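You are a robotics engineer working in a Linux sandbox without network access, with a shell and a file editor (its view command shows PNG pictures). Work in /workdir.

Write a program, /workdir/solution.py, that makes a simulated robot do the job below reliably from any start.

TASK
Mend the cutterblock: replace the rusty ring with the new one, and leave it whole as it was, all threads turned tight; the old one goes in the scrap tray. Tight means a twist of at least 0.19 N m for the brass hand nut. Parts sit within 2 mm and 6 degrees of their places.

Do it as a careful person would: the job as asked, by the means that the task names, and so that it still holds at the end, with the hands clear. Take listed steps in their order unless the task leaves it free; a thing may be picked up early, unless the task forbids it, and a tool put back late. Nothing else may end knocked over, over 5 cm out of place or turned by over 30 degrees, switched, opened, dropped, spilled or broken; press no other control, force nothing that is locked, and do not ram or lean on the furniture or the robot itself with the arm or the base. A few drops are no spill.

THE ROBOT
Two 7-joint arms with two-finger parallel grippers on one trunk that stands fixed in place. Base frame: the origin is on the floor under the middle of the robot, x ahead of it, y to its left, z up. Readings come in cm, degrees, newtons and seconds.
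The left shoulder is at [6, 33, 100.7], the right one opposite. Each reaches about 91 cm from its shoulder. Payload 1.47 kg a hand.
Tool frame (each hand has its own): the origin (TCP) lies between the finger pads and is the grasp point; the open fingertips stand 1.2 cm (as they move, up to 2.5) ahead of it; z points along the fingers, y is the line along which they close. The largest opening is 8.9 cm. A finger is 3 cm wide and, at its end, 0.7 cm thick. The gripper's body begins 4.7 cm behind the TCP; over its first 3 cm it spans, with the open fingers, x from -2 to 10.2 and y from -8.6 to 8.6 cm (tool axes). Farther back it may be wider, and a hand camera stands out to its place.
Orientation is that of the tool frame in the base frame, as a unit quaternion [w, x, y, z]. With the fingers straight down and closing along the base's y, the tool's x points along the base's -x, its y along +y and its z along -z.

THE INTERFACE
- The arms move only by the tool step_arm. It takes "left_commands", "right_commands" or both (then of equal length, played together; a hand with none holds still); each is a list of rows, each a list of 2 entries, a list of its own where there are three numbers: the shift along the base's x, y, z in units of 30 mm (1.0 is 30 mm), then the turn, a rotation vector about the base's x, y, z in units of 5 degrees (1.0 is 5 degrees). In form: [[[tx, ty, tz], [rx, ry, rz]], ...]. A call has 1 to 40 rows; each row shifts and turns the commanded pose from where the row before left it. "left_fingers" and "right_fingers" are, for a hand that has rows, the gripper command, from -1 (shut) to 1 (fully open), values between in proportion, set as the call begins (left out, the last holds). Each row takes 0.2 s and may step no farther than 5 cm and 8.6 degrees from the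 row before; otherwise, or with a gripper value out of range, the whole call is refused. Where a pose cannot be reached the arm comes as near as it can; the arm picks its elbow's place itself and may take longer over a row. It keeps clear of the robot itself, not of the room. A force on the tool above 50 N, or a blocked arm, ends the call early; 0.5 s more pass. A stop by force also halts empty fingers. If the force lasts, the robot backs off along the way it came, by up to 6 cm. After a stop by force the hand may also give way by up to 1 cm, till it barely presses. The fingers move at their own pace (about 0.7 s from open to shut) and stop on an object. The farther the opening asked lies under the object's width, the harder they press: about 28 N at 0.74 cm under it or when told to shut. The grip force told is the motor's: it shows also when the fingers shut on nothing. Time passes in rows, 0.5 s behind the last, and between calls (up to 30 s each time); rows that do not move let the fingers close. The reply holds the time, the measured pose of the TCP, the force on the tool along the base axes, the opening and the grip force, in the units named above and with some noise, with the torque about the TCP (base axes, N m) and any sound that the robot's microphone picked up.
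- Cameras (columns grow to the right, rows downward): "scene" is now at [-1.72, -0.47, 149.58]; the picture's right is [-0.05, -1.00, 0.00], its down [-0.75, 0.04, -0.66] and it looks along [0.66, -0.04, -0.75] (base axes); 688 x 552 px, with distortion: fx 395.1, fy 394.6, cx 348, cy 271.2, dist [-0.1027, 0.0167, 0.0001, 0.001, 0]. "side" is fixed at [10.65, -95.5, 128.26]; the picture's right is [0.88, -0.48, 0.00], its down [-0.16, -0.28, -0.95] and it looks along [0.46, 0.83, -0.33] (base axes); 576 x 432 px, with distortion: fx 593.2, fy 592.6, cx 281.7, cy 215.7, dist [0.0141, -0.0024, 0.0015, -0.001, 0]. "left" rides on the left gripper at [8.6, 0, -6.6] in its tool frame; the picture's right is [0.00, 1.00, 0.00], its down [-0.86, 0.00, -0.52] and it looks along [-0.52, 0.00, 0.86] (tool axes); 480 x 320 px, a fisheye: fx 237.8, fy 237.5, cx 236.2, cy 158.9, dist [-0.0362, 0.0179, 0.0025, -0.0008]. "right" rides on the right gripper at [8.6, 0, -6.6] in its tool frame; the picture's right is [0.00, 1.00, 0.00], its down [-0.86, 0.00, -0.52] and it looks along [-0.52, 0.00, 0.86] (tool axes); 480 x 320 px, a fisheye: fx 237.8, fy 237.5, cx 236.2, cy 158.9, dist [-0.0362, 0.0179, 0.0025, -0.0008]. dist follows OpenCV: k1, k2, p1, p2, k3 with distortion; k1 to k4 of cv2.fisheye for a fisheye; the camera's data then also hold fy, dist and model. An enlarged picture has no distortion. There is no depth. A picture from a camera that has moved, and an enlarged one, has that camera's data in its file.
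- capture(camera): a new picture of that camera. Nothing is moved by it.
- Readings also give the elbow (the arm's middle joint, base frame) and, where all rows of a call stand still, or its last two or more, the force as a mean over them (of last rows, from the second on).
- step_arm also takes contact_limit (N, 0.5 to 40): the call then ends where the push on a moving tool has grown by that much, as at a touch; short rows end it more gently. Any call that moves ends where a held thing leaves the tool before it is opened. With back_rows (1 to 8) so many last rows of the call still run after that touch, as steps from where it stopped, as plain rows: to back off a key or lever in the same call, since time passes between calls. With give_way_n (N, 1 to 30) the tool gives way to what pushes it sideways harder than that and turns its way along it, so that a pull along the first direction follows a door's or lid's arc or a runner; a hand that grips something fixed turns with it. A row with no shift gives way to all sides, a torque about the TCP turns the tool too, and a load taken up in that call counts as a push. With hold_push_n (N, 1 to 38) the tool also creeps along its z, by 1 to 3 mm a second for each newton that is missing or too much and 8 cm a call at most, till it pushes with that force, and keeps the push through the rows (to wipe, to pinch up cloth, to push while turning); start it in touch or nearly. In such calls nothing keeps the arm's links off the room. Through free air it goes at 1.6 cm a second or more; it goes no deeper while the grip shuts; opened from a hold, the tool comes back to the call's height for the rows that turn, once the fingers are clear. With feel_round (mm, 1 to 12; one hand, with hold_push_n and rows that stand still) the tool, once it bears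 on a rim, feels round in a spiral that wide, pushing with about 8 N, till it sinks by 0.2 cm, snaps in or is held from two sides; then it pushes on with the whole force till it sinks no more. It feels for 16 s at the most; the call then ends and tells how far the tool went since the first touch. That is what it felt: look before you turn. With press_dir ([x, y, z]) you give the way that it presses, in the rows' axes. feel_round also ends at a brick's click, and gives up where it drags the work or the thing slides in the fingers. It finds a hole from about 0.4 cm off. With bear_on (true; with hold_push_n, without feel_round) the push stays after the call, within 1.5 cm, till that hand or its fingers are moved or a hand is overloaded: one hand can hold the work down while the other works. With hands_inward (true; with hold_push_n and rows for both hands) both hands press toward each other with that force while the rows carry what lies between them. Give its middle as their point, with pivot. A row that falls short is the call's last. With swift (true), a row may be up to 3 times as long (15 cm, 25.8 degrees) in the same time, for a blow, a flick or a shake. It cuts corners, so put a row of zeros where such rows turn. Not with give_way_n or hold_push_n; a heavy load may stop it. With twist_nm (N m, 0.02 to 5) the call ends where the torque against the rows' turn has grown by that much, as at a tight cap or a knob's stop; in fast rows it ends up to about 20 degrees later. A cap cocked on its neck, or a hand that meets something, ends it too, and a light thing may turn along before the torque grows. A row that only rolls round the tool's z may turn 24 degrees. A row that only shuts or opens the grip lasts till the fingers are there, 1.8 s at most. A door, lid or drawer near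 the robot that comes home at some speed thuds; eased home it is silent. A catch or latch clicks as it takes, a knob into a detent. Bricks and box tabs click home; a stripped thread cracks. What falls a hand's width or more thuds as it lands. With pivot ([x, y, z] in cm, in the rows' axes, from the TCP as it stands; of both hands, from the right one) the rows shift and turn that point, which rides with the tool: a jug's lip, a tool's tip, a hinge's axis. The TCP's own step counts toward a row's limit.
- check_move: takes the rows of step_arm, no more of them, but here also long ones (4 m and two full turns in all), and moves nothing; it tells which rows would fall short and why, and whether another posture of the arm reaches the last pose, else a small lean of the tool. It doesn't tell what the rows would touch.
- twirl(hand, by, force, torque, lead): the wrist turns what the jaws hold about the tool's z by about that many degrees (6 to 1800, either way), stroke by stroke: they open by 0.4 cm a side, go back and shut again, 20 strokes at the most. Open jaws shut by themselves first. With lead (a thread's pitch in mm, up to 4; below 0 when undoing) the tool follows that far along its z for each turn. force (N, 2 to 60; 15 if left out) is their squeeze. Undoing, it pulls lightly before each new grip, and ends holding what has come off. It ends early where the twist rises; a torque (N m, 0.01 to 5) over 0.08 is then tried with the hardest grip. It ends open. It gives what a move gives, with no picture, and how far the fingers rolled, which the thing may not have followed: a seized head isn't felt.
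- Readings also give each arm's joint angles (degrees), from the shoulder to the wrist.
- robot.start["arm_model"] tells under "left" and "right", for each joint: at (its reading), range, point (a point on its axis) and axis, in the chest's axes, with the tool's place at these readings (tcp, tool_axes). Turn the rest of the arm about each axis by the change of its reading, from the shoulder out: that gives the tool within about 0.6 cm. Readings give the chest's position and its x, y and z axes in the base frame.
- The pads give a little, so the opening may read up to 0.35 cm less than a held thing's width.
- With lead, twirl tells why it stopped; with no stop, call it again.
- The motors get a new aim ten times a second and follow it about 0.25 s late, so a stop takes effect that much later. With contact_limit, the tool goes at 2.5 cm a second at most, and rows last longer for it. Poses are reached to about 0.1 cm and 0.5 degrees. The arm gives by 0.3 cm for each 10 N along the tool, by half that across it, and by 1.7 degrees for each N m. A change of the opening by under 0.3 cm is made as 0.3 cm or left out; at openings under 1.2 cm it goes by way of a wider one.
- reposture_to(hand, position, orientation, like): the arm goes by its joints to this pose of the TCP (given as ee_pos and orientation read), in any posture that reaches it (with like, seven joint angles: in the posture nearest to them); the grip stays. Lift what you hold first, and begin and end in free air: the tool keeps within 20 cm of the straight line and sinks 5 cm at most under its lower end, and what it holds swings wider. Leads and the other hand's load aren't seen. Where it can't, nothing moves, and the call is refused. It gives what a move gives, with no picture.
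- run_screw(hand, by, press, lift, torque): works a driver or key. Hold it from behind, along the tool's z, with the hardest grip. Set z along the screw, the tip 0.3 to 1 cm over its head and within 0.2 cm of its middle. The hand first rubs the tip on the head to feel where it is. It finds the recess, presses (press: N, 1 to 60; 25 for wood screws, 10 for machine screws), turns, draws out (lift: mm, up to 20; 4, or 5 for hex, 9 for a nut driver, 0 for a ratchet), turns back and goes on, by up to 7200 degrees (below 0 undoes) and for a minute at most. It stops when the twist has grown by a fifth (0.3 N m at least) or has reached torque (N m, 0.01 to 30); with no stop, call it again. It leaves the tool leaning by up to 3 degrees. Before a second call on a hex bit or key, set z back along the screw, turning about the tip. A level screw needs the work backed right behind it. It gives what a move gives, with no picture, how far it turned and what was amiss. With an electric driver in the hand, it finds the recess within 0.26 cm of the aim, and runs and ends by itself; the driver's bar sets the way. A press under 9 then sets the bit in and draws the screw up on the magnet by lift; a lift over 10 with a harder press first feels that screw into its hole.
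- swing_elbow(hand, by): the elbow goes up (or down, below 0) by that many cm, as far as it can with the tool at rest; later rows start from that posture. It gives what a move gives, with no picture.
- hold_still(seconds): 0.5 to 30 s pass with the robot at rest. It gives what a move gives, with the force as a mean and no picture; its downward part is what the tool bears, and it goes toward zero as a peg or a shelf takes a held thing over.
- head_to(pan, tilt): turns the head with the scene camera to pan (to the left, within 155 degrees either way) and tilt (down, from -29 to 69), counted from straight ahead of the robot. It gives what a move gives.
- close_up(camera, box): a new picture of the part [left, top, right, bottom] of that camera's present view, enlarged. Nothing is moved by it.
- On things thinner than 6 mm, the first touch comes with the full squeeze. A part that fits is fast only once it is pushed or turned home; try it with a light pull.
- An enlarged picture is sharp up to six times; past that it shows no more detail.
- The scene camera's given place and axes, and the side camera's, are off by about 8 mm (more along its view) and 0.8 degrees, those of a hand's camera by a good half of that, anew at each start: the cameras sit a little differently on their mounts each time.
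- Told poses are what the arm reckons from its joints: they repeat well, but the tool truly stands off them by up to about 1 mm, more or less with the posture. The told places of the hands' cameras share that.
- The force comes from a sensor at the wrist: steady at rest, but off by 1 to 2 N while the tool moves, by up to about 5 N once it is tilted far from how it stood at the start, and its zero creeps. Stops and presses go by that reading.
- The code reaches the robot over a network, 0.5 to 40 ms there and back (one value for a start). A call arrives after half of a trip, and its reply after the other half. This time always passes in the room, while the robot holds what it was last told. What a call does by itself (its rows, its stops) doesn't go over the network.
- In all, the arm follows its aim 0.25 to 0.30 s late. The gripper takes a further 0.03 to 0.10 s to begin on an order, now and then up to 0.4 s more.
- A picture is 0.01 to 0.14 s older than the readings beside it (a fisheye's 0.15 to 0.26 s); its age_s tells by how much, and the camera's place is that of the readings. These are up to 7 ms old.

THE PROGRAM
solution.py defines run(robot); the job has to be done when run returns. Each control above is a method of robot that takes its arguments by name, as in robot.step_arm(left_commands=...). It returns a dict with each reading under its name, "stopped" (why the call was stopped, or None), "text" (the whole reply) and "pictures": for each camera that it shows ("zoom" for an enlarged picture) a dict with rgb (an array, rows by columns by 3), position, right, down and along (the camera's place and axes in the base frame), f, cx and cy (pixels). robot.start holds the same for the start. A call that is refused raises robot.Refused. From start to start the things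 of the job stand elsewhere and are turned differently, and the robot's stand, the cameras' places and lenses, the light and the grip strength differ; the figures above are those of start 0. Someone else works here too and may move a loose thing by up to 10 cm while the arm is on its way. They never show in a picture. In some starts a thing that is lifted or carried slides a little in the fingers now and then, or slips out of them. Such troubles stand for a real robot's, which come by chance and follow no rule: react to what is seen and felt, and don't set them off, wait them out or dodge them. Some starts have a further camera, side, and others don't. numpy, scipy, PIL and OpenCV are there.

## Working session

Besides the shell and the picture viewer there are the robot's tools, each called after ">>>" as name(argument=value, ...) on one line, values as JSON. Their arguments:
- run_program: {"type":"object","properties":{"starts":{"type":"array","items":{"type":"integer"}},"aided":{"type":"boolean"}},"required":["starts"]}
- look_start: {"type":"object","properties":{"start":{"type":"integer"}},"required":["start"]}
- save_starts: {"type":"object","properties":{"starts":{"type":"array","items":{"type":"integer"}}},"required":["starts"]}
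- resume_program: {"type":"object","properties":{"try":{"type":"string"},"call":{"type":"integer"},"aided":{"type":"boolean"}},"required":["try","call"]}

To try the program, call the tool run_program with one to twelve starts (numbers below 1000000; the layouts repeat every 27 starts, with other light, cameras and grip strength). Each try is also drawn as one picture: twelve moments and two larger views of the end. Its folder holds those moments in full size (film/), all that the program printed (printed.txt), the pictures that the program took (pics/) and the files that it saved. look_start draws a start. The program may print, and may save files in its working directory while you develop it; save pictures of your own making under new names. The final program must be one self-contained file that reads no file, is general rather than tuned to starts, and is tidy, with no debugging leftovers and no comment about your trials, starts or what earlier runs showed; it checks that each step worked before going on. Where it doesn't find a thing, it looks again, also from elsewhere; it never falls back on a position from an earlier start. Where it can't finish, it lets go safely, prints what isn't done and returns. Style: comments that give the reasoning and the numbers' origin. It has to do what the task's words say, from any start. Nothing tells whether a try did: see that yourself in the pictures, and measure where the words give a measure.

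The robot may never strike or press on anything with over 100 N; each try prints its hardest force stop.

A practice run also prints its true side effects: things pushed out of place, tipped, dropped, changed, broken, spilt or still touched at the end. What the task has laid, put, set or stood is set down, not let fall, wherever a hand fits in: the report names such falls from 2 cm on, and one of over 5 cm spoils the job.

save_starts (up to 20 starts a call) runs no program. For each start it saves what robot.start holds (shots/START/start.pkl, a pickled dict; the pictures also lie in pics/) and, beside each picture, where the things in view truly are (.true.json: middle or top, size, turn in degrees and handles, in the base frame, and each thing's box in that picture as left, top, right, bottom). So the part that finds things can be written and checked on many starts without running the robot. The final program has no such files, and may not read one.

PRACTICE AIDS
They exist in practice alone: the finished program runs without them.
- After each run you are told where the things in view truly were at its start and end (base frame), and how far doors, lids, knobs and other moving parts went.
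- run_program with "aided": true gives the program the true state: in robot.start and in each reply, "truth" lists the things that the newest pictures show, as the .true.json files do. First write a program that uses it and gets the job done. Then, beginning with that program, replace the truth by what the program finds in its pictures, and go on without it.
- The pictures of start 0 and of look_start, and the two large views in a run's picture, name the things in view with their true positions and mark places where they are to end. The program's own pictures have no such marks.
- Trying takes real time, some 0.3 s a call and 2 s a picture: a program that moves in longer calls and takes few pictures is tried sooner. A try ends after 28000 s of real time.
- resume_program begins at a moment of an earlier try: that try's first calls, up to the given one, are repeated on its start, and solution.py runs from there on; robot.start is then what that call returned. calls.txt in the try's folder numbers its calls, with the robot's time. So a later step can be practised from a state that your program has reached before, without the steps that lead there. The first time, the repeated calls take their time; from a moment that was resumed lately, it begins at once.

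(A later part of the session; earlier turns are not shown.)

>>> run_program(starts=[14,25,9,1,2,4,5,6,7,8,11,12], aided=true)

```text
start 14: the program ran to its end; ended at 513 s after 338 calls; force stops 0; side effects: none; picture: runs/019_start14/film.png
truly, at the start (base frame, cm): ring middle [74.5, 22.0, 77.1], turned -70.0 degrees; ring middle [74.5, 22.0, 78.5], turned -50.0 degrees; ring middle [74.5, 22.0, 79.9], turned -30.0 degrees; ring middle [74.5, 22.0, 81.3], turned -10.0 degrees; ring middle [68.6, 7.6, 74.9], turned 164.0 degrees; ring middle [74.5, 22.0, 84.1], turned 30.0 degrees; top collar middle [74.5, 22.0, 85.2], turned 50.0 degrees; guide bearing middle [74.5, 22.0, 86.5], turned -90.0 degrees; brass hand nut middle [74.5, 22.0, 88.1], turned -90.0 degrees; rusty ring middle [74.5, 22.0, 82.7], turned 10.0 degrees; scrap tray top [74.9, -6.3, 74.4], turned -73.0 degrees; scrap tray middle [74.9, -6.3, 75.2], turned -73.0 degrees
truly, at the end (base frame, cm): ring middle [74.5, 22.0, 77.1], turned -70.0 degrees; ring middle [74.5, 22.0, 78.5], turned -50.0 degrees; ring middle [74.5, 22.0, 79.9], turned -30.0 degrees; ring middle [74.5, 22.0, 81.3], turned -10.0 degrees; ring middle [74.5, 22.0, 82.7], turned -170.0 degrees; ring middle [74.5, 22.0, 84.1], turned 30.0 degrees; top collar middle [74.5, 22.0, 85.2], turned 50.0 degrees; guide bearing middle [74.5, 22.0, 86.5], turned -90.0 degrees; brass hand nut middle [74.5, 22.0, 88.2], turned 49.0 degrees; rusty ring middle [74.7, -6.0, 75.3], turned -9.0 degrees; scrap tray top [74.9, -6.3, 74.4], turned -73.0 degrees; setting stand middle [74.5, 22.0, 81.2], turned -90.0 degrees; grooved post middle [63.5, -50.5, 82.3], turned -90.0 degrees
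[338 513s] The cutterblock is mended.
calls 338 robot 513 s real 902 s cpu 41 s

start 25: the program ran to its end; ended at 310 s after 213 calls; force stops 0; side effects: none; picture: runs/019_start25/film.png
truly, at the start (base frame, cm): ring middle [74.5, 22.0, 77.1], turned -70.0 degrees; ring middle [74.5, 22.0, 78.5], turned -50.0 degrees; ring middle [74.5, 22.0, 79.9], turned -30.0 degrees; ring middle [74.5, 22.0, 81.3], turned -10.0 degrees; ring middle [70.7, 6.6, 74.9], turned 125.0 degrees; ring middle [74.5, 22.0, 84.1], turned 30.0 degrees; top collar middle [74.5, 22.0, 85.2], turned 50.0 degrees; guide bearing middle [74.5, 22.0, 86.5], turned -90.0 degrees; brass hand nut middle [74.5, 22.0, 88.1], turned -90.0 degrees; rusty ring middle [74.5, 22.0, 82.7], turned 10.0 degrees; scrap tray top [81.3, -8.2, 74.4], turned -83.0 degrees
truly, at the end (base frame, cm): ring middle [74.5, 22.0, 77.1], turned -70.0 degrees; ring middle [74.5, 22.0, 78.5], turned -50.0 degrees; ring middle [74.5, 22.0, 79.9], turned -30.0 degrees; ring middle [74.5, 22.0, 81.3], turned -10.0 degrees; ring middle [61.5, 57.9, 74.9], turned 165.0 degrees; ring middle [59.5, 28.0, 74.9], turned 30.0 degrees; top collar middle [66.0, 47.5, 74.6], turned 68.0 degrees; guide bearing middle [60.5, 11.5, 74.7], turned -107.0 degrees; brass hand nut middle [63.6, 36.5, 74.8], turned 78.0 degrees; rusty ring middle [81.2, -8.0, 75.3], turned -24.0 degrees; scrap tray top [81.3, -8.2, 74.4], turned -83.0 degrees; setting stand middle [74.5, 22.0, 81.2], turned -90.0 degrees; grooved post middle [63.5, -50.5, 82.3], turned -90.0 degrees
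[193 283s] Trying again: there is no clear way for the hand
[194 283s] Trying again: there is no clear way for the hand
[195 284s] Trying again: there is no clear way for the hand
[196 285s] Trying again: there is no clear way for the hand
[197 286s] Trying again: there is no clear way for the hand
[198 287s] Trying again: there is no clear way for the hand
[199 287s] Trying again: there is no clear way for the hand
[200 288s] Trying again: there is no clear way for the hand
[201 289s] Stopped: the same step failed again and again
[213 310s] Not done: put the new ring and the other parts on; tighten the nut
calls 213 robot 310 s real 450 s cpu 26 s

start 9: the program ran to its end; ended at 728 s after 448 calls; force stops 0; side effects: none; picture: runs/019_start9/film.png
truly, at the start (base frame, cm): ring middle [69.5, 7.0, 77.1], turned -70.0 degrees; ring middle [69.5, 7.0, 78.5], turned -50.0 degrees; ring middle [69.5, 7.0, 79.9], turned -30.0 degrees; ring middle [69.5, 7.0, 81.3], turned -10.0 degrees; ring middle [62.9, -7.0, 74.9], turned 66.0 degrees; ring middle [69.5, 7.0, 84.1], turned 30.0 degrees; top collar middle [69.5, 7.0, 85.2], turned 50.0 degrees; guide bearing middle [69.5, 7.0, 86.5], turned -90.0 degrees; brass hand nut middle [69.5, 7.0, 88.1], turned -90.0 degrees; rusty ring middle [69.5, 7.0, 82.7], turned 10.0 degrees; scrap tray top [69.8, -22.8, 74.4], turned -65.0 degrees
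truly, at the end (base frame, cm): ring middle [69.5, 7.0, 77.1], turned -71.0 degrees; ring middle [69.5, 7.0, 78.5], turned -51.0 degrees; ring middle [69.5, 7.0, 79.9], turned -32.0 degrees; ring middle [69.5, 7.0, 81.3], turned -13.0 degrees; ring middle [69.5, 7.0, 82.7], turned 6.0 degrees; ring middle [69.5, 7.0, 84.1], turned 26.0 degrees; top collar middle [69.5, 7.0, 85.2], turned 45.0 degrees; guide bearing middle [69.5, 7.0, 86.5], turned -91.0 degrees; brass hand nut middle [69.5, 7.0, 88.2], turned -165.0 degrees; rusty ring middle [69.7, -22.8, 75.3], turned -21.0 degrees; scrap tray top [69.8, -22.8, 74.4], turned -65.0 degrees
[89 134s] Trying again: the nut slipped out of the fingers
[163 278s] Trying again: the nut caught on something
[320 502s] Trying again: the collar slipped out of the fingers
[448 728s] The cutterblock is mended.
calls 448 robot 728 s real 1246 s cpu 91 s

start 1: the program ran to its end; ended at 524 s after 346 calls; force stops 0; side effects: none; picture: runs/019_start1/film.png
truly, at the start (base frame, cm): ring middle [69.5, 12.0, 77.1], turned -70.0 degrees; ring middle [69.5, 12.0, 78.5], turned -50.0 degrees; ring middle [69.5, 12.0, 79.9], turned -30.0 degrees; ring middle [69.5, 12.0, 81.3], turned -10.0 degrees; ring middle [57.1, 7.3, 74.9], turned 83.0 degrees; ring middle [69.5, 12.0, 84.1], turned 30.0 degrees; top collar middle [69.5, 12.0, 85.2], turned 50.0 degrees; guide bearing middle [69.5, 12.0, 86.5], turned -90.0 degrees; brass hand nut middle [69.5, 12.0, 88.1], turned -90.0 degrees; rusty ring middle [69.5, 12.0, 82.7], turned 10.0 degrees; scrap tray top [59.3, -9.2, 74.4], turned -118.0 degrees; scrap tray middle [59.3, -9.2, 75.2], turned -118.0 degrees
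truly, at the end (base frame, cm): ring middle [69.5, 12.0, 77.1], turned -70.0 degrees; ring middle [69.5, 12.0, 78.5], turned -50.0 degrees; ring middle [69.5, 12.0, 79.9], turned -30.0 degrees; ring middle [69.5, 12.0, 81.3], turned -10.0 degrees; ring middle [69.5, 12.0, 82.7], turned 10.0 degrees; ring middle [69.5, 12.0, 84.1], turned 30.0 degrees; top collar middle [69.5, 12.0, 85.2], turned 50.0 degrees; guide bearing middle [69.5, 12.0, 86.5], turned -95.0 degrees; brass hand nut middle [69.5, 12.0, 88.2], turned 52.0 degrees; rusty ring middle [59.7, -9.0, 75.3], turned -78.0 degrees; scrap tray top [59.3, -9.2, 74.4], turned -118.0 degrees; grooved post middle [58.5, -60.5, 82.3], turned -90.0 degrees; setting stand middle [69.5, 12.0, 81.2], turned -90.0 degrees
[346 524s] The cutterblock is mended.
calls 346 robot 524 s real 918 s cpu 41 s

start 2: the program ran to its end; ended at 448 s after 310 calls; force stops 0; side effects: sh collar is still touched; picture: runs/019_start2/film.png
truly, at the start (base frame, cm): ring middle [69.5, 12.0, 77.1], turned -70.0 degrees; ring middle [69.5, 12.0, 78.5], turned -50.0 degrees; ring middle [69.5, 12.0, 79.9], turned -30.0 degrees; ring middle [69.5, 12.0, 81.3], turned -10.0 degrees; ring middle [55.3, 2.1, 74.9], turned -127.0 degrees; ring middle [69.5, 12.0, 84.1], turned 30.0 degrees; top collar middle [69.5, 12.0, 85.2], turned 50.0 degrees; guide bearing middle [69.5, 12.0, 86.5], turned -90.0 degrees; brass hand nut middle [69.5, 12.0, 88.1], turned -90.0 degrees; rusty ring middle [69.5, 12.0, 82.7], turned 10.0 degrees; scrap tray top [62.5, -14.2, 74.4], turned -127.0 degrees; scrap tray middle [62.5, -14.2, 75.2], turned -127.0 degrees
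truly, at the end (base frame, cm): ring middle [69.5, 12.0, 77.1], turned -70.0 degrees; ring middle [69.5, 12.0, 78.5], turned -50.0 degrees; ring middle [69.5, 12.0, 79.9], turned -30.0 degrees; ring middle [69.5, 12.0, 81.3], turned -10.0 degrees; ring middle [69.6, 12.0, 82.7], turned -170.0 degrees; ring middle [69.5, 12.0, 84.1], turned 30.0 degrees; top collar middle [69.6, 12.0, 90.4], turned 43.0 degrees; guide bearing middle [56.4, 25.0, 74.7], turned -84.0 degrees; brass hand nut middle [66.5, 30.0, 74.8], turned 86.0 degrees; rusty ring middle [62.4, -13.8, 75.3], turned -20.0 degrees; scrap tray top [62.5, -14.2, 74.4], turned -127.0 degrees; setting stand middle [69.5, 12.0, 81.2], turned -90.0 degrees; leaflet middle [94.2, 7.6, 87.3], turned -106.0 degrees; scrap tray middle [62.5, -14.2, 75.2], turned -127.0 degrees; grooved post middle [58.5, -60.5, 82.3], turned -90.0 degrees
[242 366s] Trying again: the collar stops short of its seat
[246 371s] Trying again: there is no place for the collar
[277 415s] Trying again: the collar stops short of its seat
[281 420s] Trying again: there is no place for the collar
[284 423s] Trying again: there is no place for the collar
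[287 425s] Trying again: there is no place for the collar
[290 428s] Trying again: there is no place for the collar
[293 431s] Trying again: there is no place for the collar
[294 432s] Stopped: the same step failed again and again
[295 433s] Trying again: there is no place for the collar
[297 435s] Trying again: there is no place for the collar
[299 437s] Trying again: there is no place for the collar
[301 439s] Trying again: there is no place for the collar
[303 441s] Trying again: there is no place for the collar
[305 443s] Trying again: there is no place for the collar
[307 445s] Trying again: there is no place for the collar
[309 447s] Trying again: there is no place for the collar
[310 448s] The hand couldn't be taken clear of the bench.
[310 448s] Not done: put the new ring and the other parts on; tighten the nut
calls 310 robot 448 s real 703 s cpu 41 s

start 4: the program ran to its end; ended at 499 s after 332 calls; force stops 0; side effects: none; picture: runs/019_start4/film.png
truly, at the start (base frame, cm): ring middle [69.5, 17.0, 77.1], turned -70.0 degrees; ring middle [69.5, 17.0, 78.5], turned -50.0 degrees; ring middle [69.5, 17.0, 79.9], turned -30.0 degrees; ring middle [69.5, 17.0, 81.3], turned -10.0 degrees; ring middle [58.2, 5.5, 74.9], turned 14.0 degrees; ring middle [69.5, 17.0, 84.1], turned 30.0 degrees; top collar middle [69.5, 17.0, 85.2], turned 50.0 degrees; guide bearing middle [69.5, 17.0, 86.5], turned -90.0 degrees; brass hand nut middle [69.5, 17.0, 88.1], turned -90.0 degrees; rusty ring middle [69.5, 17.0, 82.7], turned 10.0 degrees; scrap tray top [68.9, -12.8, 74.4], turned -98.0 degrees
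truly, at the end (base frame, cm): ring middle [69.5, 17.0, 77.1], turned -70.0 degrees; ring middle [69.5, 17.0, 78.5], turned -50.0 degrees; ring middle [69.5, 17.0, 79.9], turned -30.0 degrees; ring middle [69.5, 17.0, 81.3], turned -10.0 degrees; ring middle [69.5, 17.0, 82.7], turned 10.0 degrees; ring middle [69.5, 17.0, 84.1], turned 30.0 degrees; top collar middle [69.5, 17.0, 85.2], turned 50.0 degrees; guide bearing middle [69.5, 17.0, 86.5], turned -73.0 degrees; brass hand nut middle [69.5, 17.0, 88.2], turned 45.0 degrees; rusty ring middle [68.7, -12.8, 75.3], turned -13.0 degrees; scrap tray top [68.9, -12.8, 74.4], turned -98.0 degrees; setting stand middle [69.5, 17.0, 81.2], turned -90.0 degrees; grooved post middle [58.5, -55.5, 82.3], turned -90.0 degrees; grooved post middle [58.5, -60.5, 82.3], turned 0.0 degrees
[108 159s] Trying again: the bearing slipped out of the fingers
[332 499s] The cutterblock is mended.
calls 332 robot 499 s real 903 s cpu 41 s

start 5: the program ran to its end; ended at 525 s after 350 calls; force stops 0; side effects: none; picture: runs/019_start5/film.png
truly, at the start (base frame, cm): ring middle [69.5, 17.0, 77.1], turned -70.0 degrees; ring middle [69.5, 17.0, 78.5], turned -50.0 degrees; ring middle [69.5, 17.0, 79.9], turned -30.0 degrees; ring middle [69.5, 17.0, 81.3], turned -10.0 degrees; ring middle [58.4, 2.9, 74.9], turned -33.0 degrees; ring middle [69.5, 17.0, 84.1], turned 30.0 degrees; top collar middle [69.5, 17.0, 85.2], turned 50.0 degrees; guide bearing middle [69.5, 17.0, 86.5], turned -90.0 degrees; brass hand nut middle [69.5, 17.0, 88.1], turned -90.0 degrees; rusty ring middle [69.5, 17.0, 82.7], turned 10.0 degrees; scrap tray top [70.4, -2.2, 74.4], turned -100.0 degrees; setting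 stand middle [69.5, 17.0, 81.2], turned -90.0 degrees
truly, at the end (base frame, cm): ring middle [69.5, 17.0, 77.1], turned -70.0 degrees; ring middle [69.5, 17.0, 78.5], turned -50.0 degrees; ring middle [69.5, 17.0, 79.9], turned -29.0 degrees; ring middle [69.5, 17.0, 81.3], turned -9.0 degrees; ring middle [69.5, 17.0, 82.7], turned 12.0 degrees; ring middle [69.5, 17.0, 84.1], turned 33.0 degrees; top collar middle [69.5, 17.0, 85.2], turned 53.0 degrees; guide bearing middle [69.5, 17.0, 86.5], turned -89.0 degrees; brass hand nut middle [69.5, 17.0, 88.2], turned 33.0 degrees; rusty ring middle [70.6, -1.5, 75.3], turned -9.0 degrees; scrap tray top [70.4, -2.2, 74.4], turned -100.0 degrees; setting stand middle [69.5, 17.0, 81.2], turned -90.0 degrees; grooved post middle [58.5, -55.5, 82.3], turned -90.0 degrees; grooved post middle [58.5, -60.5, 82.3], turned 0.0 degrees
[224 331s] Trying again: the ring stops short of its seat
[252 377s] Trying again: the arm fell short
[350 525s] The cutterblock is mended.
calls 350 robot 525 s real 922 s cpu 40 s

start 6: the program ran to its end; ended at 517 s after 339 calls; force stops 0; side effects: none; picture: runs/019_start6/film.png
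truly, at the start (base frame, cm): ring middle [69.5, 12.0, 77.1], turned -70.0 degrees; ring middle [69.5, 12.0, 78.5], turned -50.0 degrees; ring middle [69.5, 12.0, 79.9], turned -30.0 degrees; ring middle [69.5, 12.0, 81.3], turned -10.0 degrees; ring middle [55.5, 3.3, 74.9], turned 155.0 degrees; ring middle [69.5, 12.0, 84.1], turned 30.0 degrees; top collar middle [69.5, 12.0, 85.2], turned 50.0 degrees; guide bearing middle [69.5, 12.0, 86.5], turned -90.0 degrees; brass hand nut middle [69.5, 12.0, 88.1], turned -90.0 degrees; rusty ring middle [69.5, 12.0, 82.7], turned 10.0 degrees; scrap tray top [65.8, -20.8, 74.4], turned -79.0 degrees
truly, at the end (base frame, cm): ring middle [69.5, 12.0, 77.1], turned -70.0 degrees; ring middle [69.5, 12.0, 78.5], turned -50.0 degrees; ring middle [69.5, 12.0, 79.9], turned -30.0 degrees; ring middle [69.5, 12.0, 81.3], turned -10.0 degrees; ring middle [69.5, 12.0, 82.7], turned -170.0 degrees; ring middle [69.5, 12.0, 84.1], turned 29.0 degrees; top collar middle [69.5, 12.0, 85.2], turned 49.0 degrees; guide bearing middle [69.5, 12.0, 86.5], turned -95.0 degrees; brass hand nut middle [69.5, 12.0, 88.2], turned 47.0 degrees; rusty ring middle [65.5, -20.6, 75.3], turned -18.0 degrees; scrap tray top [65.8, -20.8, 74.4], turned -79.0 degrees; grooved post middle [58.5, -60.5, 82.3], turned -90.0 degrees; setting stand middle [69.5, 12.0, 81.2], turned -90.0 degrees
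[339 517s] The cutterblock is mended.
calls 339 robot 517 s real 933 s cpu 49 s

start 7: the program ran to its end; ended at 510 s after 338 calls; force stops 0; side effects: none; picture: runs/019_start7/film.png
truly, at the start (base frame, cm): ring middle [69.5, 22.0, 77.1], turned -70.0 degrees; ring middle [69.5, 22.0, 78.5], turned -50.0 degrees; ring middle [69.5, 22.0, 79.9], turned -30.0 degrees; ring middle [69.5, 22.0, 81.3], turned -10.0 degrees; ring middle [61.0, 5.2, 74.9], turned -21.0 degrees; ring middle [69.5, 22.0, 84.1], turned 30.0 degrees; top collar middle [69.5, 22.0, 85.2], turned 50.0 degrees; guide bearing middle [69.5, 22.0, 86.5], turned -90.0 degrees; brass hand nut middle [69.5, 22.0, 88.1], turned -90.0 degrees; rusty ring middle [69.5, 22.0, 82.7], turned 10.0 degrees; scrap tray top [65.2, -8.7, 74.4], turned -112.0 degrees; setting stand middle [69.5, 22.0, 81.2], turned -90.0 degrees; scrap tray middle [65.2, -8.7, 75.2], turned -112.0 degrees
truly, at the end (base frame, cm): ring middle [69.5, 22.0, 77.1], turned -70.0 degrees; ring middle [69.5, 22.0, 78.5], turned -50.0 degrees; ring middle [69.5, 22.0, 79.9], turned -30.0 degrees; ring middle [69.5, 22.0, 81.3], turned -10.0 degrees; ring middle [69.5, 22.0, 82.7], turned 11.0 degrees; ring middle [69.5, 22.0, 84.1], turned 32.0 degrees; top collar middle [69.5, 22.0, 85.2], turned 52.0 degrees; guide bearing middle [69.5, 22.0, 86.5], turned -95.0 degrees; brass hand nut middle [69.5, 22.0, 88.2], turned 50.0 degrees; rusty ring middle [65.1, -8.4, 75.3], turned -15.0 degrees; scrap tray top [65.2, -8.7, 74.4], turned -112.0 degrees; setting stand middle [69.5, 22.0, 81.2], turned -90.0 degrees; grooved post middle [58.5, -50.5, 82.3], turned -90.0 degrees; grooved post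 middle [58.5, -55.5, 82.3], turned 0.0 degrees; grooved post middle [58.5, -60.5, 82.3], turned 90.0 degrees
[131 192s] Trying again: the collar has slid in the fingers
[338 510s] The cutterblock is mended.
calls 338 robot 510 s real 872 s cpu 40 s

start 8: the program ran to its end; ended at 520 s after 341 calls; force stops 0; side effects: none; picture: runs/019_start8/film.png
truly, at the start (base frame, cm): ring middle [69.5, 17.0, 77.1], turned -70.0 degrees; ring middle [69.5, 17.0, 78.5], turned -50.0 degrees; ring middle [69.5, 17.0, 79.9], turned -30.0 degrees; ring middle [69.5, 17.0, 81.3], turned -10.0 degrees; ring middle [55.6, 7.3, 74.9], turned 27.0 degrees; ring middle [69.5, 17.0, 84.1], turned 30.0 degrees; top collar middle [69.5, 17.0, 85.2], turned 50.0 degrees; guide bearing middle [69.5, 17.0, 86.5], turned -90.0 degrees; brass hand nut middle [69.5, 17.0, 88.1], turned -90.0 degrees; rusty ring middle [69.5, 17.0, 82.7], turned 10.0 degrees; scrap tray top [70.4, -5.0, 74.4], turned -166.0 degrees
truly, at the end (base frame, cm): ring middle [69.5, 17.0, 77.1], turned -70.0 degrees; ring middle [69.5, 17.0, 78.5], turned -50.0 degrees; ring middle [69.5, 17.0, 79.9], turned -30.0 degrees; ring middle [69.5, 17.0, 81.3], turned -10.0 degrees; ring middle [69.5, 17.0, 82.7], turned 10.0 degrees; ring middle [69.5, 17.0, 84.1], turned 31.0 degrees; top collar middle [69.5, 17.0, 85.2], turned 50.0 degrees; guide bearing middle [69.5, 17.0, 86.5], turned -90.0 degrees; brass hand nut middle [69.5, 17.0, 88.2], turned 133.0 degrees; rusty ring middle [70.4, -4.4, 75.3], turned -70.0 degrees; scrap tray top [70.4, -5.0, 74.4], turned -166.0 degrees; setting stand middle [69.5, 17.0, 81.2], turned -90.0 degrees; grooved post middle [58.5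, -55.5, 82.3], turned -90.0 degrees; grooved post middle [58.5, -60.5, 82.3], turned 0.0 degrees
[341 520s] The cutterblock is mended.
calls 341 robot 520 s real 886 s cpu 46 s

start 11: the program ran to its end; ended at 516 s after 335 calls; force stops 0; side effects: none; picture: runs/019_start11/film.png
truly, at the start (base frame, cm): ring middle [69.5, 12.0, 77.1], turned -70.0 degrees; ring middle [69.5, 12.0, 78.5], turned -50.0 degrees; ring middle [69.5, 12.0, 79.9], turned -30.0 degrees; ring middle [69.5, 12.0, 81.3], turned -10.0 degrees; ring middle [69.0, 0.0, 74.9], turned 84.0 degrees; ring middle [69.5, 12.0, 84.1], turned 30.0 degrees; top collar middle [69.5, 12.0, 85.2], turned 50.0 degrees; guide bearing middle [69.5, 12.0, 86.5], turned -90.0 degrees; brass hand nut middle [69.5, 12.0, 88.1], turned -90.0 degrees; rusty ring middle [69.5, 12.0, 82.7], turned 10.0 degrees; scrap tray top [69.7, -18.2, 74.4], turned -82.0 degrees
truly, at the end (base frame, cm): ring middle [69.5, 12.0, 77.1], turned -70.0 degrees; ring middle [69.5, 12.0, 78.5], turned -50.0 degrees; ring middle [69.5, 12.0, 79.9], turned -30.0 degrees; ring middle [69.5, 12.0, 81.3], turned -10.0 degrees; ring middle [69.5, 12.0, 82.7], turned 10.0 degrees; ring middle [69.5, 12.0, 84.1], turned 31.0 degrees; top collar middle [69.5, 12.0, 85.2], turned 50.0 degrees; guide bearing middle [69.5, 12.0, 86.5], turned -93.0 degrees; brass hand nut middle [69.5, 12.0, 88.2], turned 142.0 degrees; rusty ring middle [69.7, -18.1, 75.3], turned -19.0 degrees; scrap tray top [69.7, -18.2, 74.4], turned -82.0 degrees; grooved post middle [58.5, -60.5, 82.3], turned -90.0 degrees; setting stand middle [69.5, 12.0, 81.2], turned -90.0 degrees
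[335 516s] The cutterblock is mended.
calls 335 robot 516 s real 893 s cpu 41 s

start 12: the program ran to its end; ended at 540 s after 342 calls; force stops 0; side effects: none; picture: runs/019_start12/film.png
truly, at the start (base frame, cm): ring middle [69.5, 27.0, 77.1], turned -70.0 degrees; ring middle [69.5, 27.0, 78.5], turned -50.0 degrees; ring middle [69.5, 27.0, 79.9], turned -30.0 degrees; ring middle [69.5, 27.0, 81.3], turned -10.0 degrees; ring middle [55.5, 21.5, 74.9], turned -46.0 degrees; ring middle [69.5, 27.0, 84.1], turned 30.0 degrees; top collar middle [69.5, 27.0, 85.2], turned 50.0 degrees; guide bearing middle [69.5, 27.0, 86.5], turned -90.0 degrees; brass hand nut middle [69.5, 27.0, 88.1], turned -90.0 degrees; rusty ring middle [69.5, 27.0, 82.7], turned 10.0 degrees; scrap tray top [64.9, -2.0, 74.4], turned -69.0 degrees; setting stand middle [69.5, 27.0, 81.2], turned -90.0 degrees
truly, at the end (base frame, cm): ring middle [69.5, 27.0, 77.1], turned -70.0 degrees; ring middle [69.5, 27.0, 78.5], turned -50.0 degrees; ring middle [69.5, 27.0, 79.9], turned -30.0 degrees; ring middle [69.5, 27.0, 81.3], turned -9.0 degrees; ring middle [69.5, 27.0, 82.7], turned -168.0 degrees; ring middle [69.5, 27.0, 84.1], turned 32.0 degrees; top collar middle [69.5, 27.0, 85.2], turned 53.0 degrees; guide bearing middle [69.5, 27.0, 86.5], turned -90.0 degrees; brass hand nut middle [69.5, 27.0, 88.2], turned 133.0 degrees; rusty ring middle [65.1, -1.7, 75.3], turned -26.0 degrees; scrap tray top [64.9, -2.0, 74.4], turned -69.0 degrees; setting stand middle [69.5, 27.0, 81.2], turned -90.0 degrees; grooved post middle [58.5, -45.5, 82.3], turned -90.0 degrees; grooved post middle [58.5, -50.5, 82.3], turned 0.0 degrees; grooved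 post middle [58.5, -55.5, 82.3], turned 90.0 degrees; grooved post middle [58.5, -60.5, 82.3], turned -180.0 degrees
[342 540s] The cutterblock is mended.
calls 342 robot 540 s real 966 s cpu 51 s
```

```bash
cd /workdir && ls src dev && wc -l src/*.py && cat src/i_job.py
```

```text
dev:
base.py
build.py
calib0.py
calib1.py
cols.py
dims.py
dims2.py
e_scrap.py
kin.py
layouts.py
lg.sh
lib.py
mont.py
mounts013.pkl
multi.py
rect.py
stats.py
views.py
wrapper.py

src:
a_geometry.py
b_parts.py
c_vision.py
d_finding.py
e_bench.py
f_arm.py
g_plans.py
h_looking.py
i_job.py
  127 src/a_geometry.py
  155 src/b_parts.py
  226 src/c_vision.py
   97 src/d_finding.py
  166 src/e_bench.py
  186 src/f_arm.py
  140 src/g_plans.py
  290 src/h_looking.py
  420 src/i_job.py
 1807 total

# ---------------------------------------------------------------- the job

STROKE = WINDINGS[1] - WINDINGS[0]
TIGHT = 0.30            # N m: well over the 0.19 asked, and about what the nut had before
TAKE_APART, SCRAP = "take the cutterblock apart", "lay the rusty ring in the scrap tray"
BUILD_UP, TIGHTEN = "put the new ring and the other parts on", "tighten the nut"


def differ(grip, other):
    """Whether two grips differ by more than the hand can make up for in passing."""
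    return np.linalg.norm(grip.p - other.p) > 0.7 or angle_between(grip.axis, other.axis) > 8


class Job(Worker):
    """Takes the cutterblock apart down to the rusty ring and builds it up again."""

    def __init__(self, robot):
        super().__init__(robot)
        self.to_do = [TAKE_APART, SCRAP, BUILD_UP, TIGHTEN]

    def persist(self, step, *arguments):
        """Repeats a step after a trouble; each step starts from whatever state it finds."""
        for _ in range(8):
            try:
                return step(*arguments)
            except (Trouble, self.robot.Refused) as trouble:
                print("Trying again:", trouble)
                self.back_off()
        raise Stuck("the same step failed again and again")

    def back_off(self):
        """Draws the hand straight up into free air; empty jaws open first."""
        if not self.held and self.arm.width < FULLY_OPEN - 1:
            self.arm.grip(self.arm.width + FINGER_ROOM if self.arm.width > 3 else 5.5)
        try:
            self.feel(self.plan.clear_above(self.arm.pose, self.hand()), step=0.4, limit=12)
        except Trouble as trouble:
            print("While backing off,", trouble)

    def clasp(self, part):
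        """Shuts the jaws on a part that is between them."""
        self.arm.grip(0)
        if not self.jaws_hold(part):
            self.arm.grip(2 * part.shape.radius + FINGER_ROOM)
            raise Trouble("the jaws didn't close on the " + part.name)

    def take_up(self, part, pose):
        """Notes that the jaws have the part, which was at that pose; they centre it between them."""
        self.grip = self.arm.pose.inverse() @ pose
        self.grip.p[1] = 0
        self.held, part.pose = part, None

    def release(self):
        part, self.held = self.held, None
        part.pose = self.arm.pose @ self.grip
        part.last_seen = part.pose.p
        self.arm.grip(2 * part.shape.radius + FINGER_ROOM)
        self.go(self.plan.clear_above(self.arm.pose, self.hand(), 3.5))

    def reach_round(self, part, lean=0, either_face=False):
        """Brings the open jaws round a part, after a last look from just over it."""
        opening = 2 * part.shape.radius + FINGER_ROOM
        for _ in range(5):
            if part.pose is None:
                self.find(part)
            tool, hover = self.plan.grasp(part, lean, either_face)
            self.travel(hover, opening)
            if not self.inspect(part):
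                if not (self.on_spindle(part.pose.p) and self.find_stand(part)):
                    part.pose = None
                continue
            tool, hover = self.plan.grasp(part, lean, either_face)
            if apart(hover.p, self.arm.pose.p) < 1.5 and hover.angle_to(self.arm.pose) < 25:
                self.go(hover)
                if self.feel(tool, step=0.4, limit=6):
                    raise Trouble("the fingers met something at the " + part.name)
                return
        raise Trouble("the " + part.name + " doesn't stay in sight")

    def pick(self, part, lean=0, either_face=False):
        self.reach_round(part, lean, either_face)
        self.clasp(part)
        self.take_up(part, part.pose)
        self.lift_clear()

    def lift_clear(self):
        # A ring's weight and its rubbing on the spindle come to about 5 N.
        if self.feel(self.plan.clear_above(self.arm.pose, self.hand(), 2.0), step=0.5, limit=12):
            part = self.held
            self.feel(self.arm.pose.raised(-0.3))
            self.release()
            raise Trouble("the " + part.name + " caught on something")

    def measure_grip(self, view=None):
        """Sees how the part sits in the jaws: it may have slid or tipped between the pads."""
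        shape, tool = self.held.shape, self.arm.pose
        view = view or self.eye.close((tool @ self.grip).p, shape.radius + 1)
        places = tool.apply(self.grip.p + lattice(span(1.2, 0.15), [0], span(0.9, 0.15)))
        axes = np.array([tool.R @ turn(SIDE, a) @ self.grip.R for a in span(30, 6)])
        pose, quality = fit(view, shape, places, 0.15, axes, ANYHOW)
        if quality > GOOD_FIT:
            self.grip = tool.inverse() @ pose
        return quality > GOOD_FIT

    def lower_onto(self, tool):
        """Lowers the held part till it touches, about at that tool pose, and lets go."""
        planned = self.grip
        if self.measure_grip() and differ(self.grip, planned):
            raise Trouble("the " + self.held.name + " has slid in the fingers")
        early = self.feel(tool.raised(0.7), step=0.4, limit=5)
        if early and self.arm.pose.p[2] > tool.p[2] + 1.0:
            raise Trouble("something is in the way under the " + self.held.name)
        if not early and not self.feel(tool.raised(-1.2), limit=5):
            raise Trouble("there is nothing under the " + self.held.name)
        self.release()

    def set_down(self, rests=(0,)):
        """Sets the held part down on a free place, as nearly upright as its grip allows."""
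        part = self.held
        square = abs(grip_lean(self.grip)) < 15
        for rest in rests:
            for spot in self.plan.spots(9 if square else 15):
                for tool in islice(self.plan.placings(part, self.grip, spot, [rest]), 4):
                    hover = self.plan.clear_above(tool, self.hand(), 6)
                    if self.plan.can_get_to(tool, hover, self.hand()):
                        self.travel(hover)
                        self.look()
                        if self.bench.room()[cell_of(spot)] < 4.5:
                            raise Trouble("the place for the " + part.name + " is no longer free")
                        return self.lower_onto(tool)
        raise Trouble("there is no place for the " + part.name)

    def park(self, part):
        """Takes a part off the spindle and lays it aside. One that fell onto the bench may stay there."""
        if not self.held:
            if part.pose is None:
                self.find(part)
            if not self.on_spindle(part.pose.p) and self.bench.outside_tray(part.pose.p) > 0:
                return
            self.pick(part, either_face=True)
        self.set_down((0, 180, 90))

    def fetch(self, part, lean=0, either_face=False):
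        """Gets a part into the hand at that lean, by setting it down and taking it anew as often as needed.

        One that lies far off is brought nearer. One that lies upside down is
        stood on its edge, and from there laid on its underside.
        """
        for _ in range(5):
            if not self.held:
                self.pick(part, lean, either_face)
            if abs(wrap(grip_lean(self.grip) - lean, 180 if either_face else 360)) < 8:
                return
            self.measure_grip()
            self.set_down((0, 180, 90) if either_face else (0, 90, 180))
        raise Trouble("the " + part.name + " can't be held as needed")

    def round_nut(self, nut, winding):
        """Rolls the open jaws to the start of a stroke, sees how high the nut is by now and grips it."""
        if apart(self.arm.pose.p, nut.pose.p) > 0.5 or self.arm.pose.p[2] > nut.pose.p[2] + 2.3:
            self.reach_round(nut)
        self.arm.grip(2 * NUT.radius + FINGER_ROOM)
        self.arm.roll(winding - self.arm.winding)
        if not self.inspect(nut):
            raise Trouble("the nut isn't between the jaws")
        self.go(self.arm.posed(nut.pose.p + UP * (tips_ahead(2 * NUT.radius) - NUT.half), winding))
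        self.clasp(nut)

    def thread_holds(self):
        """A light pull: a nut on its thread stops the hand, a free one comes along."""
        start = self.arm.pose
        return self.arm.feel(start.raised(0.7), limit=6) and self.arm.pose.p[2] < start.p[2] + 0.4

    def unscrew(self, nut):
        for _ in range(14):
            self.round_nut(nut, WINDINGS[0])
            grip = self.arm.pose.inverse() @ nut.pose
            self.arm.roll(STROKE, rise=STROKE / 360 * PITCH)
            nut.pose = self.arm.pose @ grip
            # Off its thread the nut would only balance on the tip, so it is tried before each new grip.
            if nut.pose.p[2] > self.nut_height + THREAD - 0.3 and not self.thread_holds():
                self.take_up(nut, self.arm.pose @ grip)
                return
        raise Stuck("the nut doesn't come off")

    def is_rusty(self, ring):
        """Looks at the ring that is now uppermost; this also gives its turn."""
        self.travel(self.plan.clear_above(self.over_stack(), self.hand()), FULLY_OPEN)
        view = self.eye.close(ring.pose.p, RING.radius + 1)
        self.measure_base(view)
        return ring.shares(view, ring.pose)[RUSTY].sum() > 0.4

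    def uncover(self, part, name, shape, colours):
        """The part is about to come off: the one beneath it becomes the base."""
        height = part.pose.p[2] - part.shape.below - shape.half
        self.bench.base = Part(name, shape, colours, level(at_height(self.bench.stand.p, height)))
        self.bench.parts.append(part)
        return self.bench.base

    def dismantle(self, nut):
        """Lays the parts aside down to the rusty ring; gives them, from the top, and that ring."""
        self.nut_height = nut.pose.p[2]
        bearing = self.uncover(nut, "bearing", BEARING, RUSTY)
        bearing.pose = bearing.pose.raised(-0.1)      # the nut's foot is that much longer than it looks
        self.persist(self.unscrew, nut)
        self.persist(self.park, nut)
        # The leaflet's order: nut, bearing, collar, then six rings.
        collar = self.uncover(bearing, "collar", COLLAR, STEEL)
        self.persist(self.park, bearing)
        ring = self.uncover(collar, "ring", RING, STEEL + RUSTY)
        self.persist(self.park, collar)
        removed = [nut, bearing, collar]
        for count in range(6):
            rusty = self.persist(self.is_rusty, ring)
            if count == 0:      # the collar's slot lay along this ring's dogs
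                collar.pose = collar.pose.spun(ring.pose.yaw)
            beneath = self.uncover(ring, "ring", RING, STEEL + RUSTY)
            if rusty:
                ring.name, ring.colours = "rusty ring", RUSTY
                return removed, ring
            ring.colours = STEEL
            self.persist(self.park, ring)
            removed.append(ring)
            ring = beneath
        raise Stuck("no ring is rusty")

    def in_tray(self, ring):
        return self.bench.outside_tray(ring.pose.p) < -RING.radius and ring.pose.p[2] < self.bench.z + 1.7

    def tray_placings(self, ring, grip):
        return self.plan.placings(ring, grip, self.bench.tray.p + UP * TRAY_FLOOR, [0, 180])

    def scrap(self, ring):
        if not self.held:
            self.find_tray([self.bench.tray.p])
            if ring.pose is None or not (self.on_spindle(ring.pose.p) or self.examine(ring, ring.pose.p)):
                self.find(ring)
            if self.in_tray(ring):
                return
        # A far tray is reached only by a leaning hand, and the ring has to be taken with that lean.
        if not self.held or not any(self.tray_placings(ring, self.grip)):
            lean = next((lean for lean in range(0, 56, 5) if any(
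                self.arm.reaches(tool.raised(6), 1.5)
                for tool in self.tray_placings(ring, grip_on(RING, lean, SHIFTS[min(3, (lean + 14) // 15)])))), None)
            if lean is None:
                raise Stuck("the scrap tray is out of reach")
            self.fetch(ring, lean, either_face=True)
        for tool in islice(self.tray_placings(ring, self.grip), 8):
            hover = self.plan.clear_above(tool, self.hand(), 4.5)
            if self.plan.can_get_to(tool, hover, self.hand()):
                break
        else:
            self.set_down((0, 180, 90))
            raise Trouble("the rusty ring can't be laid in the tray with this grip")
        self.travel(hover)
        view = self.look()
        tray = refine(view, TRAY, self.bench.tray, ON_A_PLANE, (), (0.4, 0.2))
        if evidence(view, TRAY, tray.p[None], tray.R[None], 0.05)[0] <= 0 or apart(tray.p, self.bench.tray.p) > 1.2:
            self.find_tray([tray.p])
            raise Trouble("the scrap tray wasn't where it had been")
        self.lower_onto(tool)
        if not self.inspect(ring):
            ring.pose = None
        if ring.pose is None or not self.in_tray(ring):
            raise Trouble("the rusty ring doesn't lie in the tray")

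    def measure_base(self, view):
        """Sees the uppermost part on the spindle, past whatever the hand holds."""
        base, blockers = self.bench.base, self.bench.spindle()
        if self.held:
            held = self.held.shape
            blockers.append((self.arm.pose @ self.grip, held.radius + 0.05, -held.below, held.above))
        pose, quality = fit(view, base.shape, *around(view, base.pose.p, 0.7), base.pose.R[None], ON_A_PLANE, blockers)
        if quality < GOOD_FIT:
            self.find_stand(base)
            raise Trouble("the " + base.name + " wasn't seen on the spindle")
        self.move_stand(flat(pose.p - self.bench.stand.p))
        base.pose = pose

    def over_seat(self, part):
        """The tool pose that holds the part level over the spindle, turned to the dogs beneath."""
        place = self.bench.stand.p + UP * (SPINDLE_TOP + part.shape.below + 1.1)
        if part.shape in (RING, COLLAR):
            yaws = self.bench.base.pose.yaw - (SLOT_ANGLE if part.shape is RING else 0) + np.array([0, 180])
            tools = [level(place, yaw) @ self.grip.inverse() for yaw in yaws]
            return min(tools, key=lambda tool: abs(self.arm.stance(tool)[6] - 180))
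        winding = WINDINGS[1] if part.shape is NUT else np.clip(self.arm.winding, *WINDINGS)
        return Pose(place, (self.arm.posed(place, winding) @ self.grip).aligned(UP).R) @ self.grip.inverse()

    def line_up(self, part):
        """Holds the part over the spindle and corrects by pictures that show both."""
        self.travel(self.over_seat(part))
        for _ in range(4):
            view = self.eye.close([(self.arm.pose @ self.grip).p, self.bench.base.pose.p], RING.radius + 0.3)
            seen = self.measure_grip(view)
            if not seen or differ(self.grip, grip_on(part.shape)):
                self.set_down((0, 90, 180))
                raise Trouble("the " + part.name + " has slid in the fingers")
            self.measure_base(view)
            before, tool = self.arm.pose, self.over_seat(part)
            self.go(tool)
            if np.linalg.norm(tool.p - before.p) < 0.3 and tool.angle_to(before) < 4:
                return tool
        raise Trouble("the " + part.name + " can't be lined up with the spindle")

    def is_seated(self, part):
        return (part.pose is not None and self.on_spindle(part.pose.p) and part.pose.tilt < 4
                and abs(part.pose.p[2] - self.seat(part)) < DOG_HEIGHT / 2)

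    def slide_down(self, height):
        """Lowers the held part along the spindle to that height of the tool; gives what is left to go.

        The spindle's chamfer pushes the part toward the middle. At each touch
        the arm takes the pose that it was pushed to, so a few pushes centre it.
        """
        for _ in range(5):
            self.feel(Pose(at_height(self.arm.pose.p, height - 0.3), self.arm.pose.R), step=0.2, limit=7)
            if self.arm.pose.p[2] < height + 1.5 * DOG_HEIGHT:
                break
        return self.arm.pose.p[2] - height

    def find_dogs(self, height):
        """Turns the held part, lightly pressed, till its slot drops over the dogs: a little, then half a turn."""
        home = self.arm.winding
        low = np.clip(home - 95, WINDINGS[0], WINDINGS[1] - 190)
        for winding in (home + 5, home - 5, low + 190, low):
            free = self.arm.roll(winding - self.arm.winding, rate=1.5, hold_push_n=5, twist_nm=0.15)
            self.check_hold()
            if self.arm.pose.p[2] < height + DOG_HEIGHT / 2 or not free:
                return self.slide_down(height)
        return self.arm.pose.p[2] - height

    def put_on(self, part):
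        if not self.held and part.pose is None:
            self.find(part)
        if not self.is_seated(part):
            self.fetch(part)
            tool = self.line_up(part)
            height = tool.p[2] + self.seat(part) - (tool @ self.grip).p[2]
            left = self.slide_down(height)
            if part.shape.period and DOG_HEIGHT / 2 < left < 1.5 * DOG_HEIGHT:
                left = self.find_dogs(height)
            if left > DOG_HEIGHT / 2:
                raise Trouble("the " + part.name + " stops short of its seat")
            self.release()
            if not self.inspect(part):
                part.pose = None
            if not self.is_seated(part):
                raise Trouble("the " + part.name + " doesn't sit on its seat")
        self.bench.parts.remove(part)
        self.bench.base = part

    def start_thread(self, nut):
        self.fetch(nut)
        tool = self.line_up(nut)
        if not self.feel(tool.raised(-2.0), limit=5):
            raise Trouble("the nut doesn't meet the spindle")
        self.arm.roll(WINDINGS[0] - self.arm.winding, hold_push_n=4)
        self.check_hold()
        pose = self.arm.pose @ self.grip
        if not self.thread_holds():
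            raise Trouble("the nut didn't take the thread")
        self.held, nut.pose = None, level(pose.p)

    def tighten(self, nut):
        for _ in range(14):
            self.round_nut(nut, WINDINGS[1])
            grip, idle = self.arm.pose.inverse() @ nut.pose, self.arm.torque[2]
            # Fast rows overrun a stop by 20 degrees, so the last 0.7 mm are turned slowly.
            fast = np.clip((nut.pose.p[2] - self.nut_height - 0.07) / PITCH * 360, 0, STROKE)
            free = all(self.arm.roll(-degrees, rate, -degrees / 360 * PITCH, twist_nm=0.1)
                       for degrees, rate in ((fast, 24), (STROKE - fast, 8)) if degrees > 1)
            while not free and abs(self.arm.torque[2] - idle) < TIGHT and self.arm.winding > WINDINGS[0] - 10:
                self.arm.roll(-3)
            nut.pose = self.arm.pose @ grip
            if abs(self.arm.torque[2] - idle) >= TIGHT:
                self.take_up(nut, nut.pose)
                self.release()
                if not self.inspect(nut) or abs(nut.pose.p[2] - self.nut_height) > DOG_HEIGHT / 2:
                    raise Stuck("the nut is tight before it is down in its place")
                return
        raise Stuck("the nut doesn't get tight")

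    def do(self):
        nut, new = self.persist(self.survey)
        removed, rusty = self.dismantle(nut)
        self.to_do.remove(TAKE_APART)
        self.persist(self.scrap, rusty)
        self.to_do.remove(SCRAP)
        for part in [new] + removed[:0:-1]:
            self.persist(self.put_on, part)
        self.persist(self.start_thread, nut)
        self.to_do.remove(BUILD_UP)
        self.persist(self.tighten, nut)
        self.to_do.remove(TIGHTEN)
        self.to_do.append(SCRAP)        # someone may have been at the tray since
        self.persist(self.scrap, rusty)
        self.to_do.remove(SCRAP)

    def clear_away(self):
        """Sets down whatever is still held and takes the hand clear of the bench."""
        self.back_off()
        if self.held:
            self.set_down((0, 180, 90))
        self.travel(self.rest_pose(), FULLY_OPEN)


def run(robot):
    job = Job(robot)
    try:
        job.do()
    except Stuck as problem:
        print("Stopped:", problem)
    try:
        if job.bench.stand is not None:
            job.persist(job.clear_away)
    except Stuck:
        print("The hand couldn't be taken clear of the bench.")
    print("Not done: " + "; ".join(job.to_do) if job.to_do else "The cutterblock is mended.")
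```

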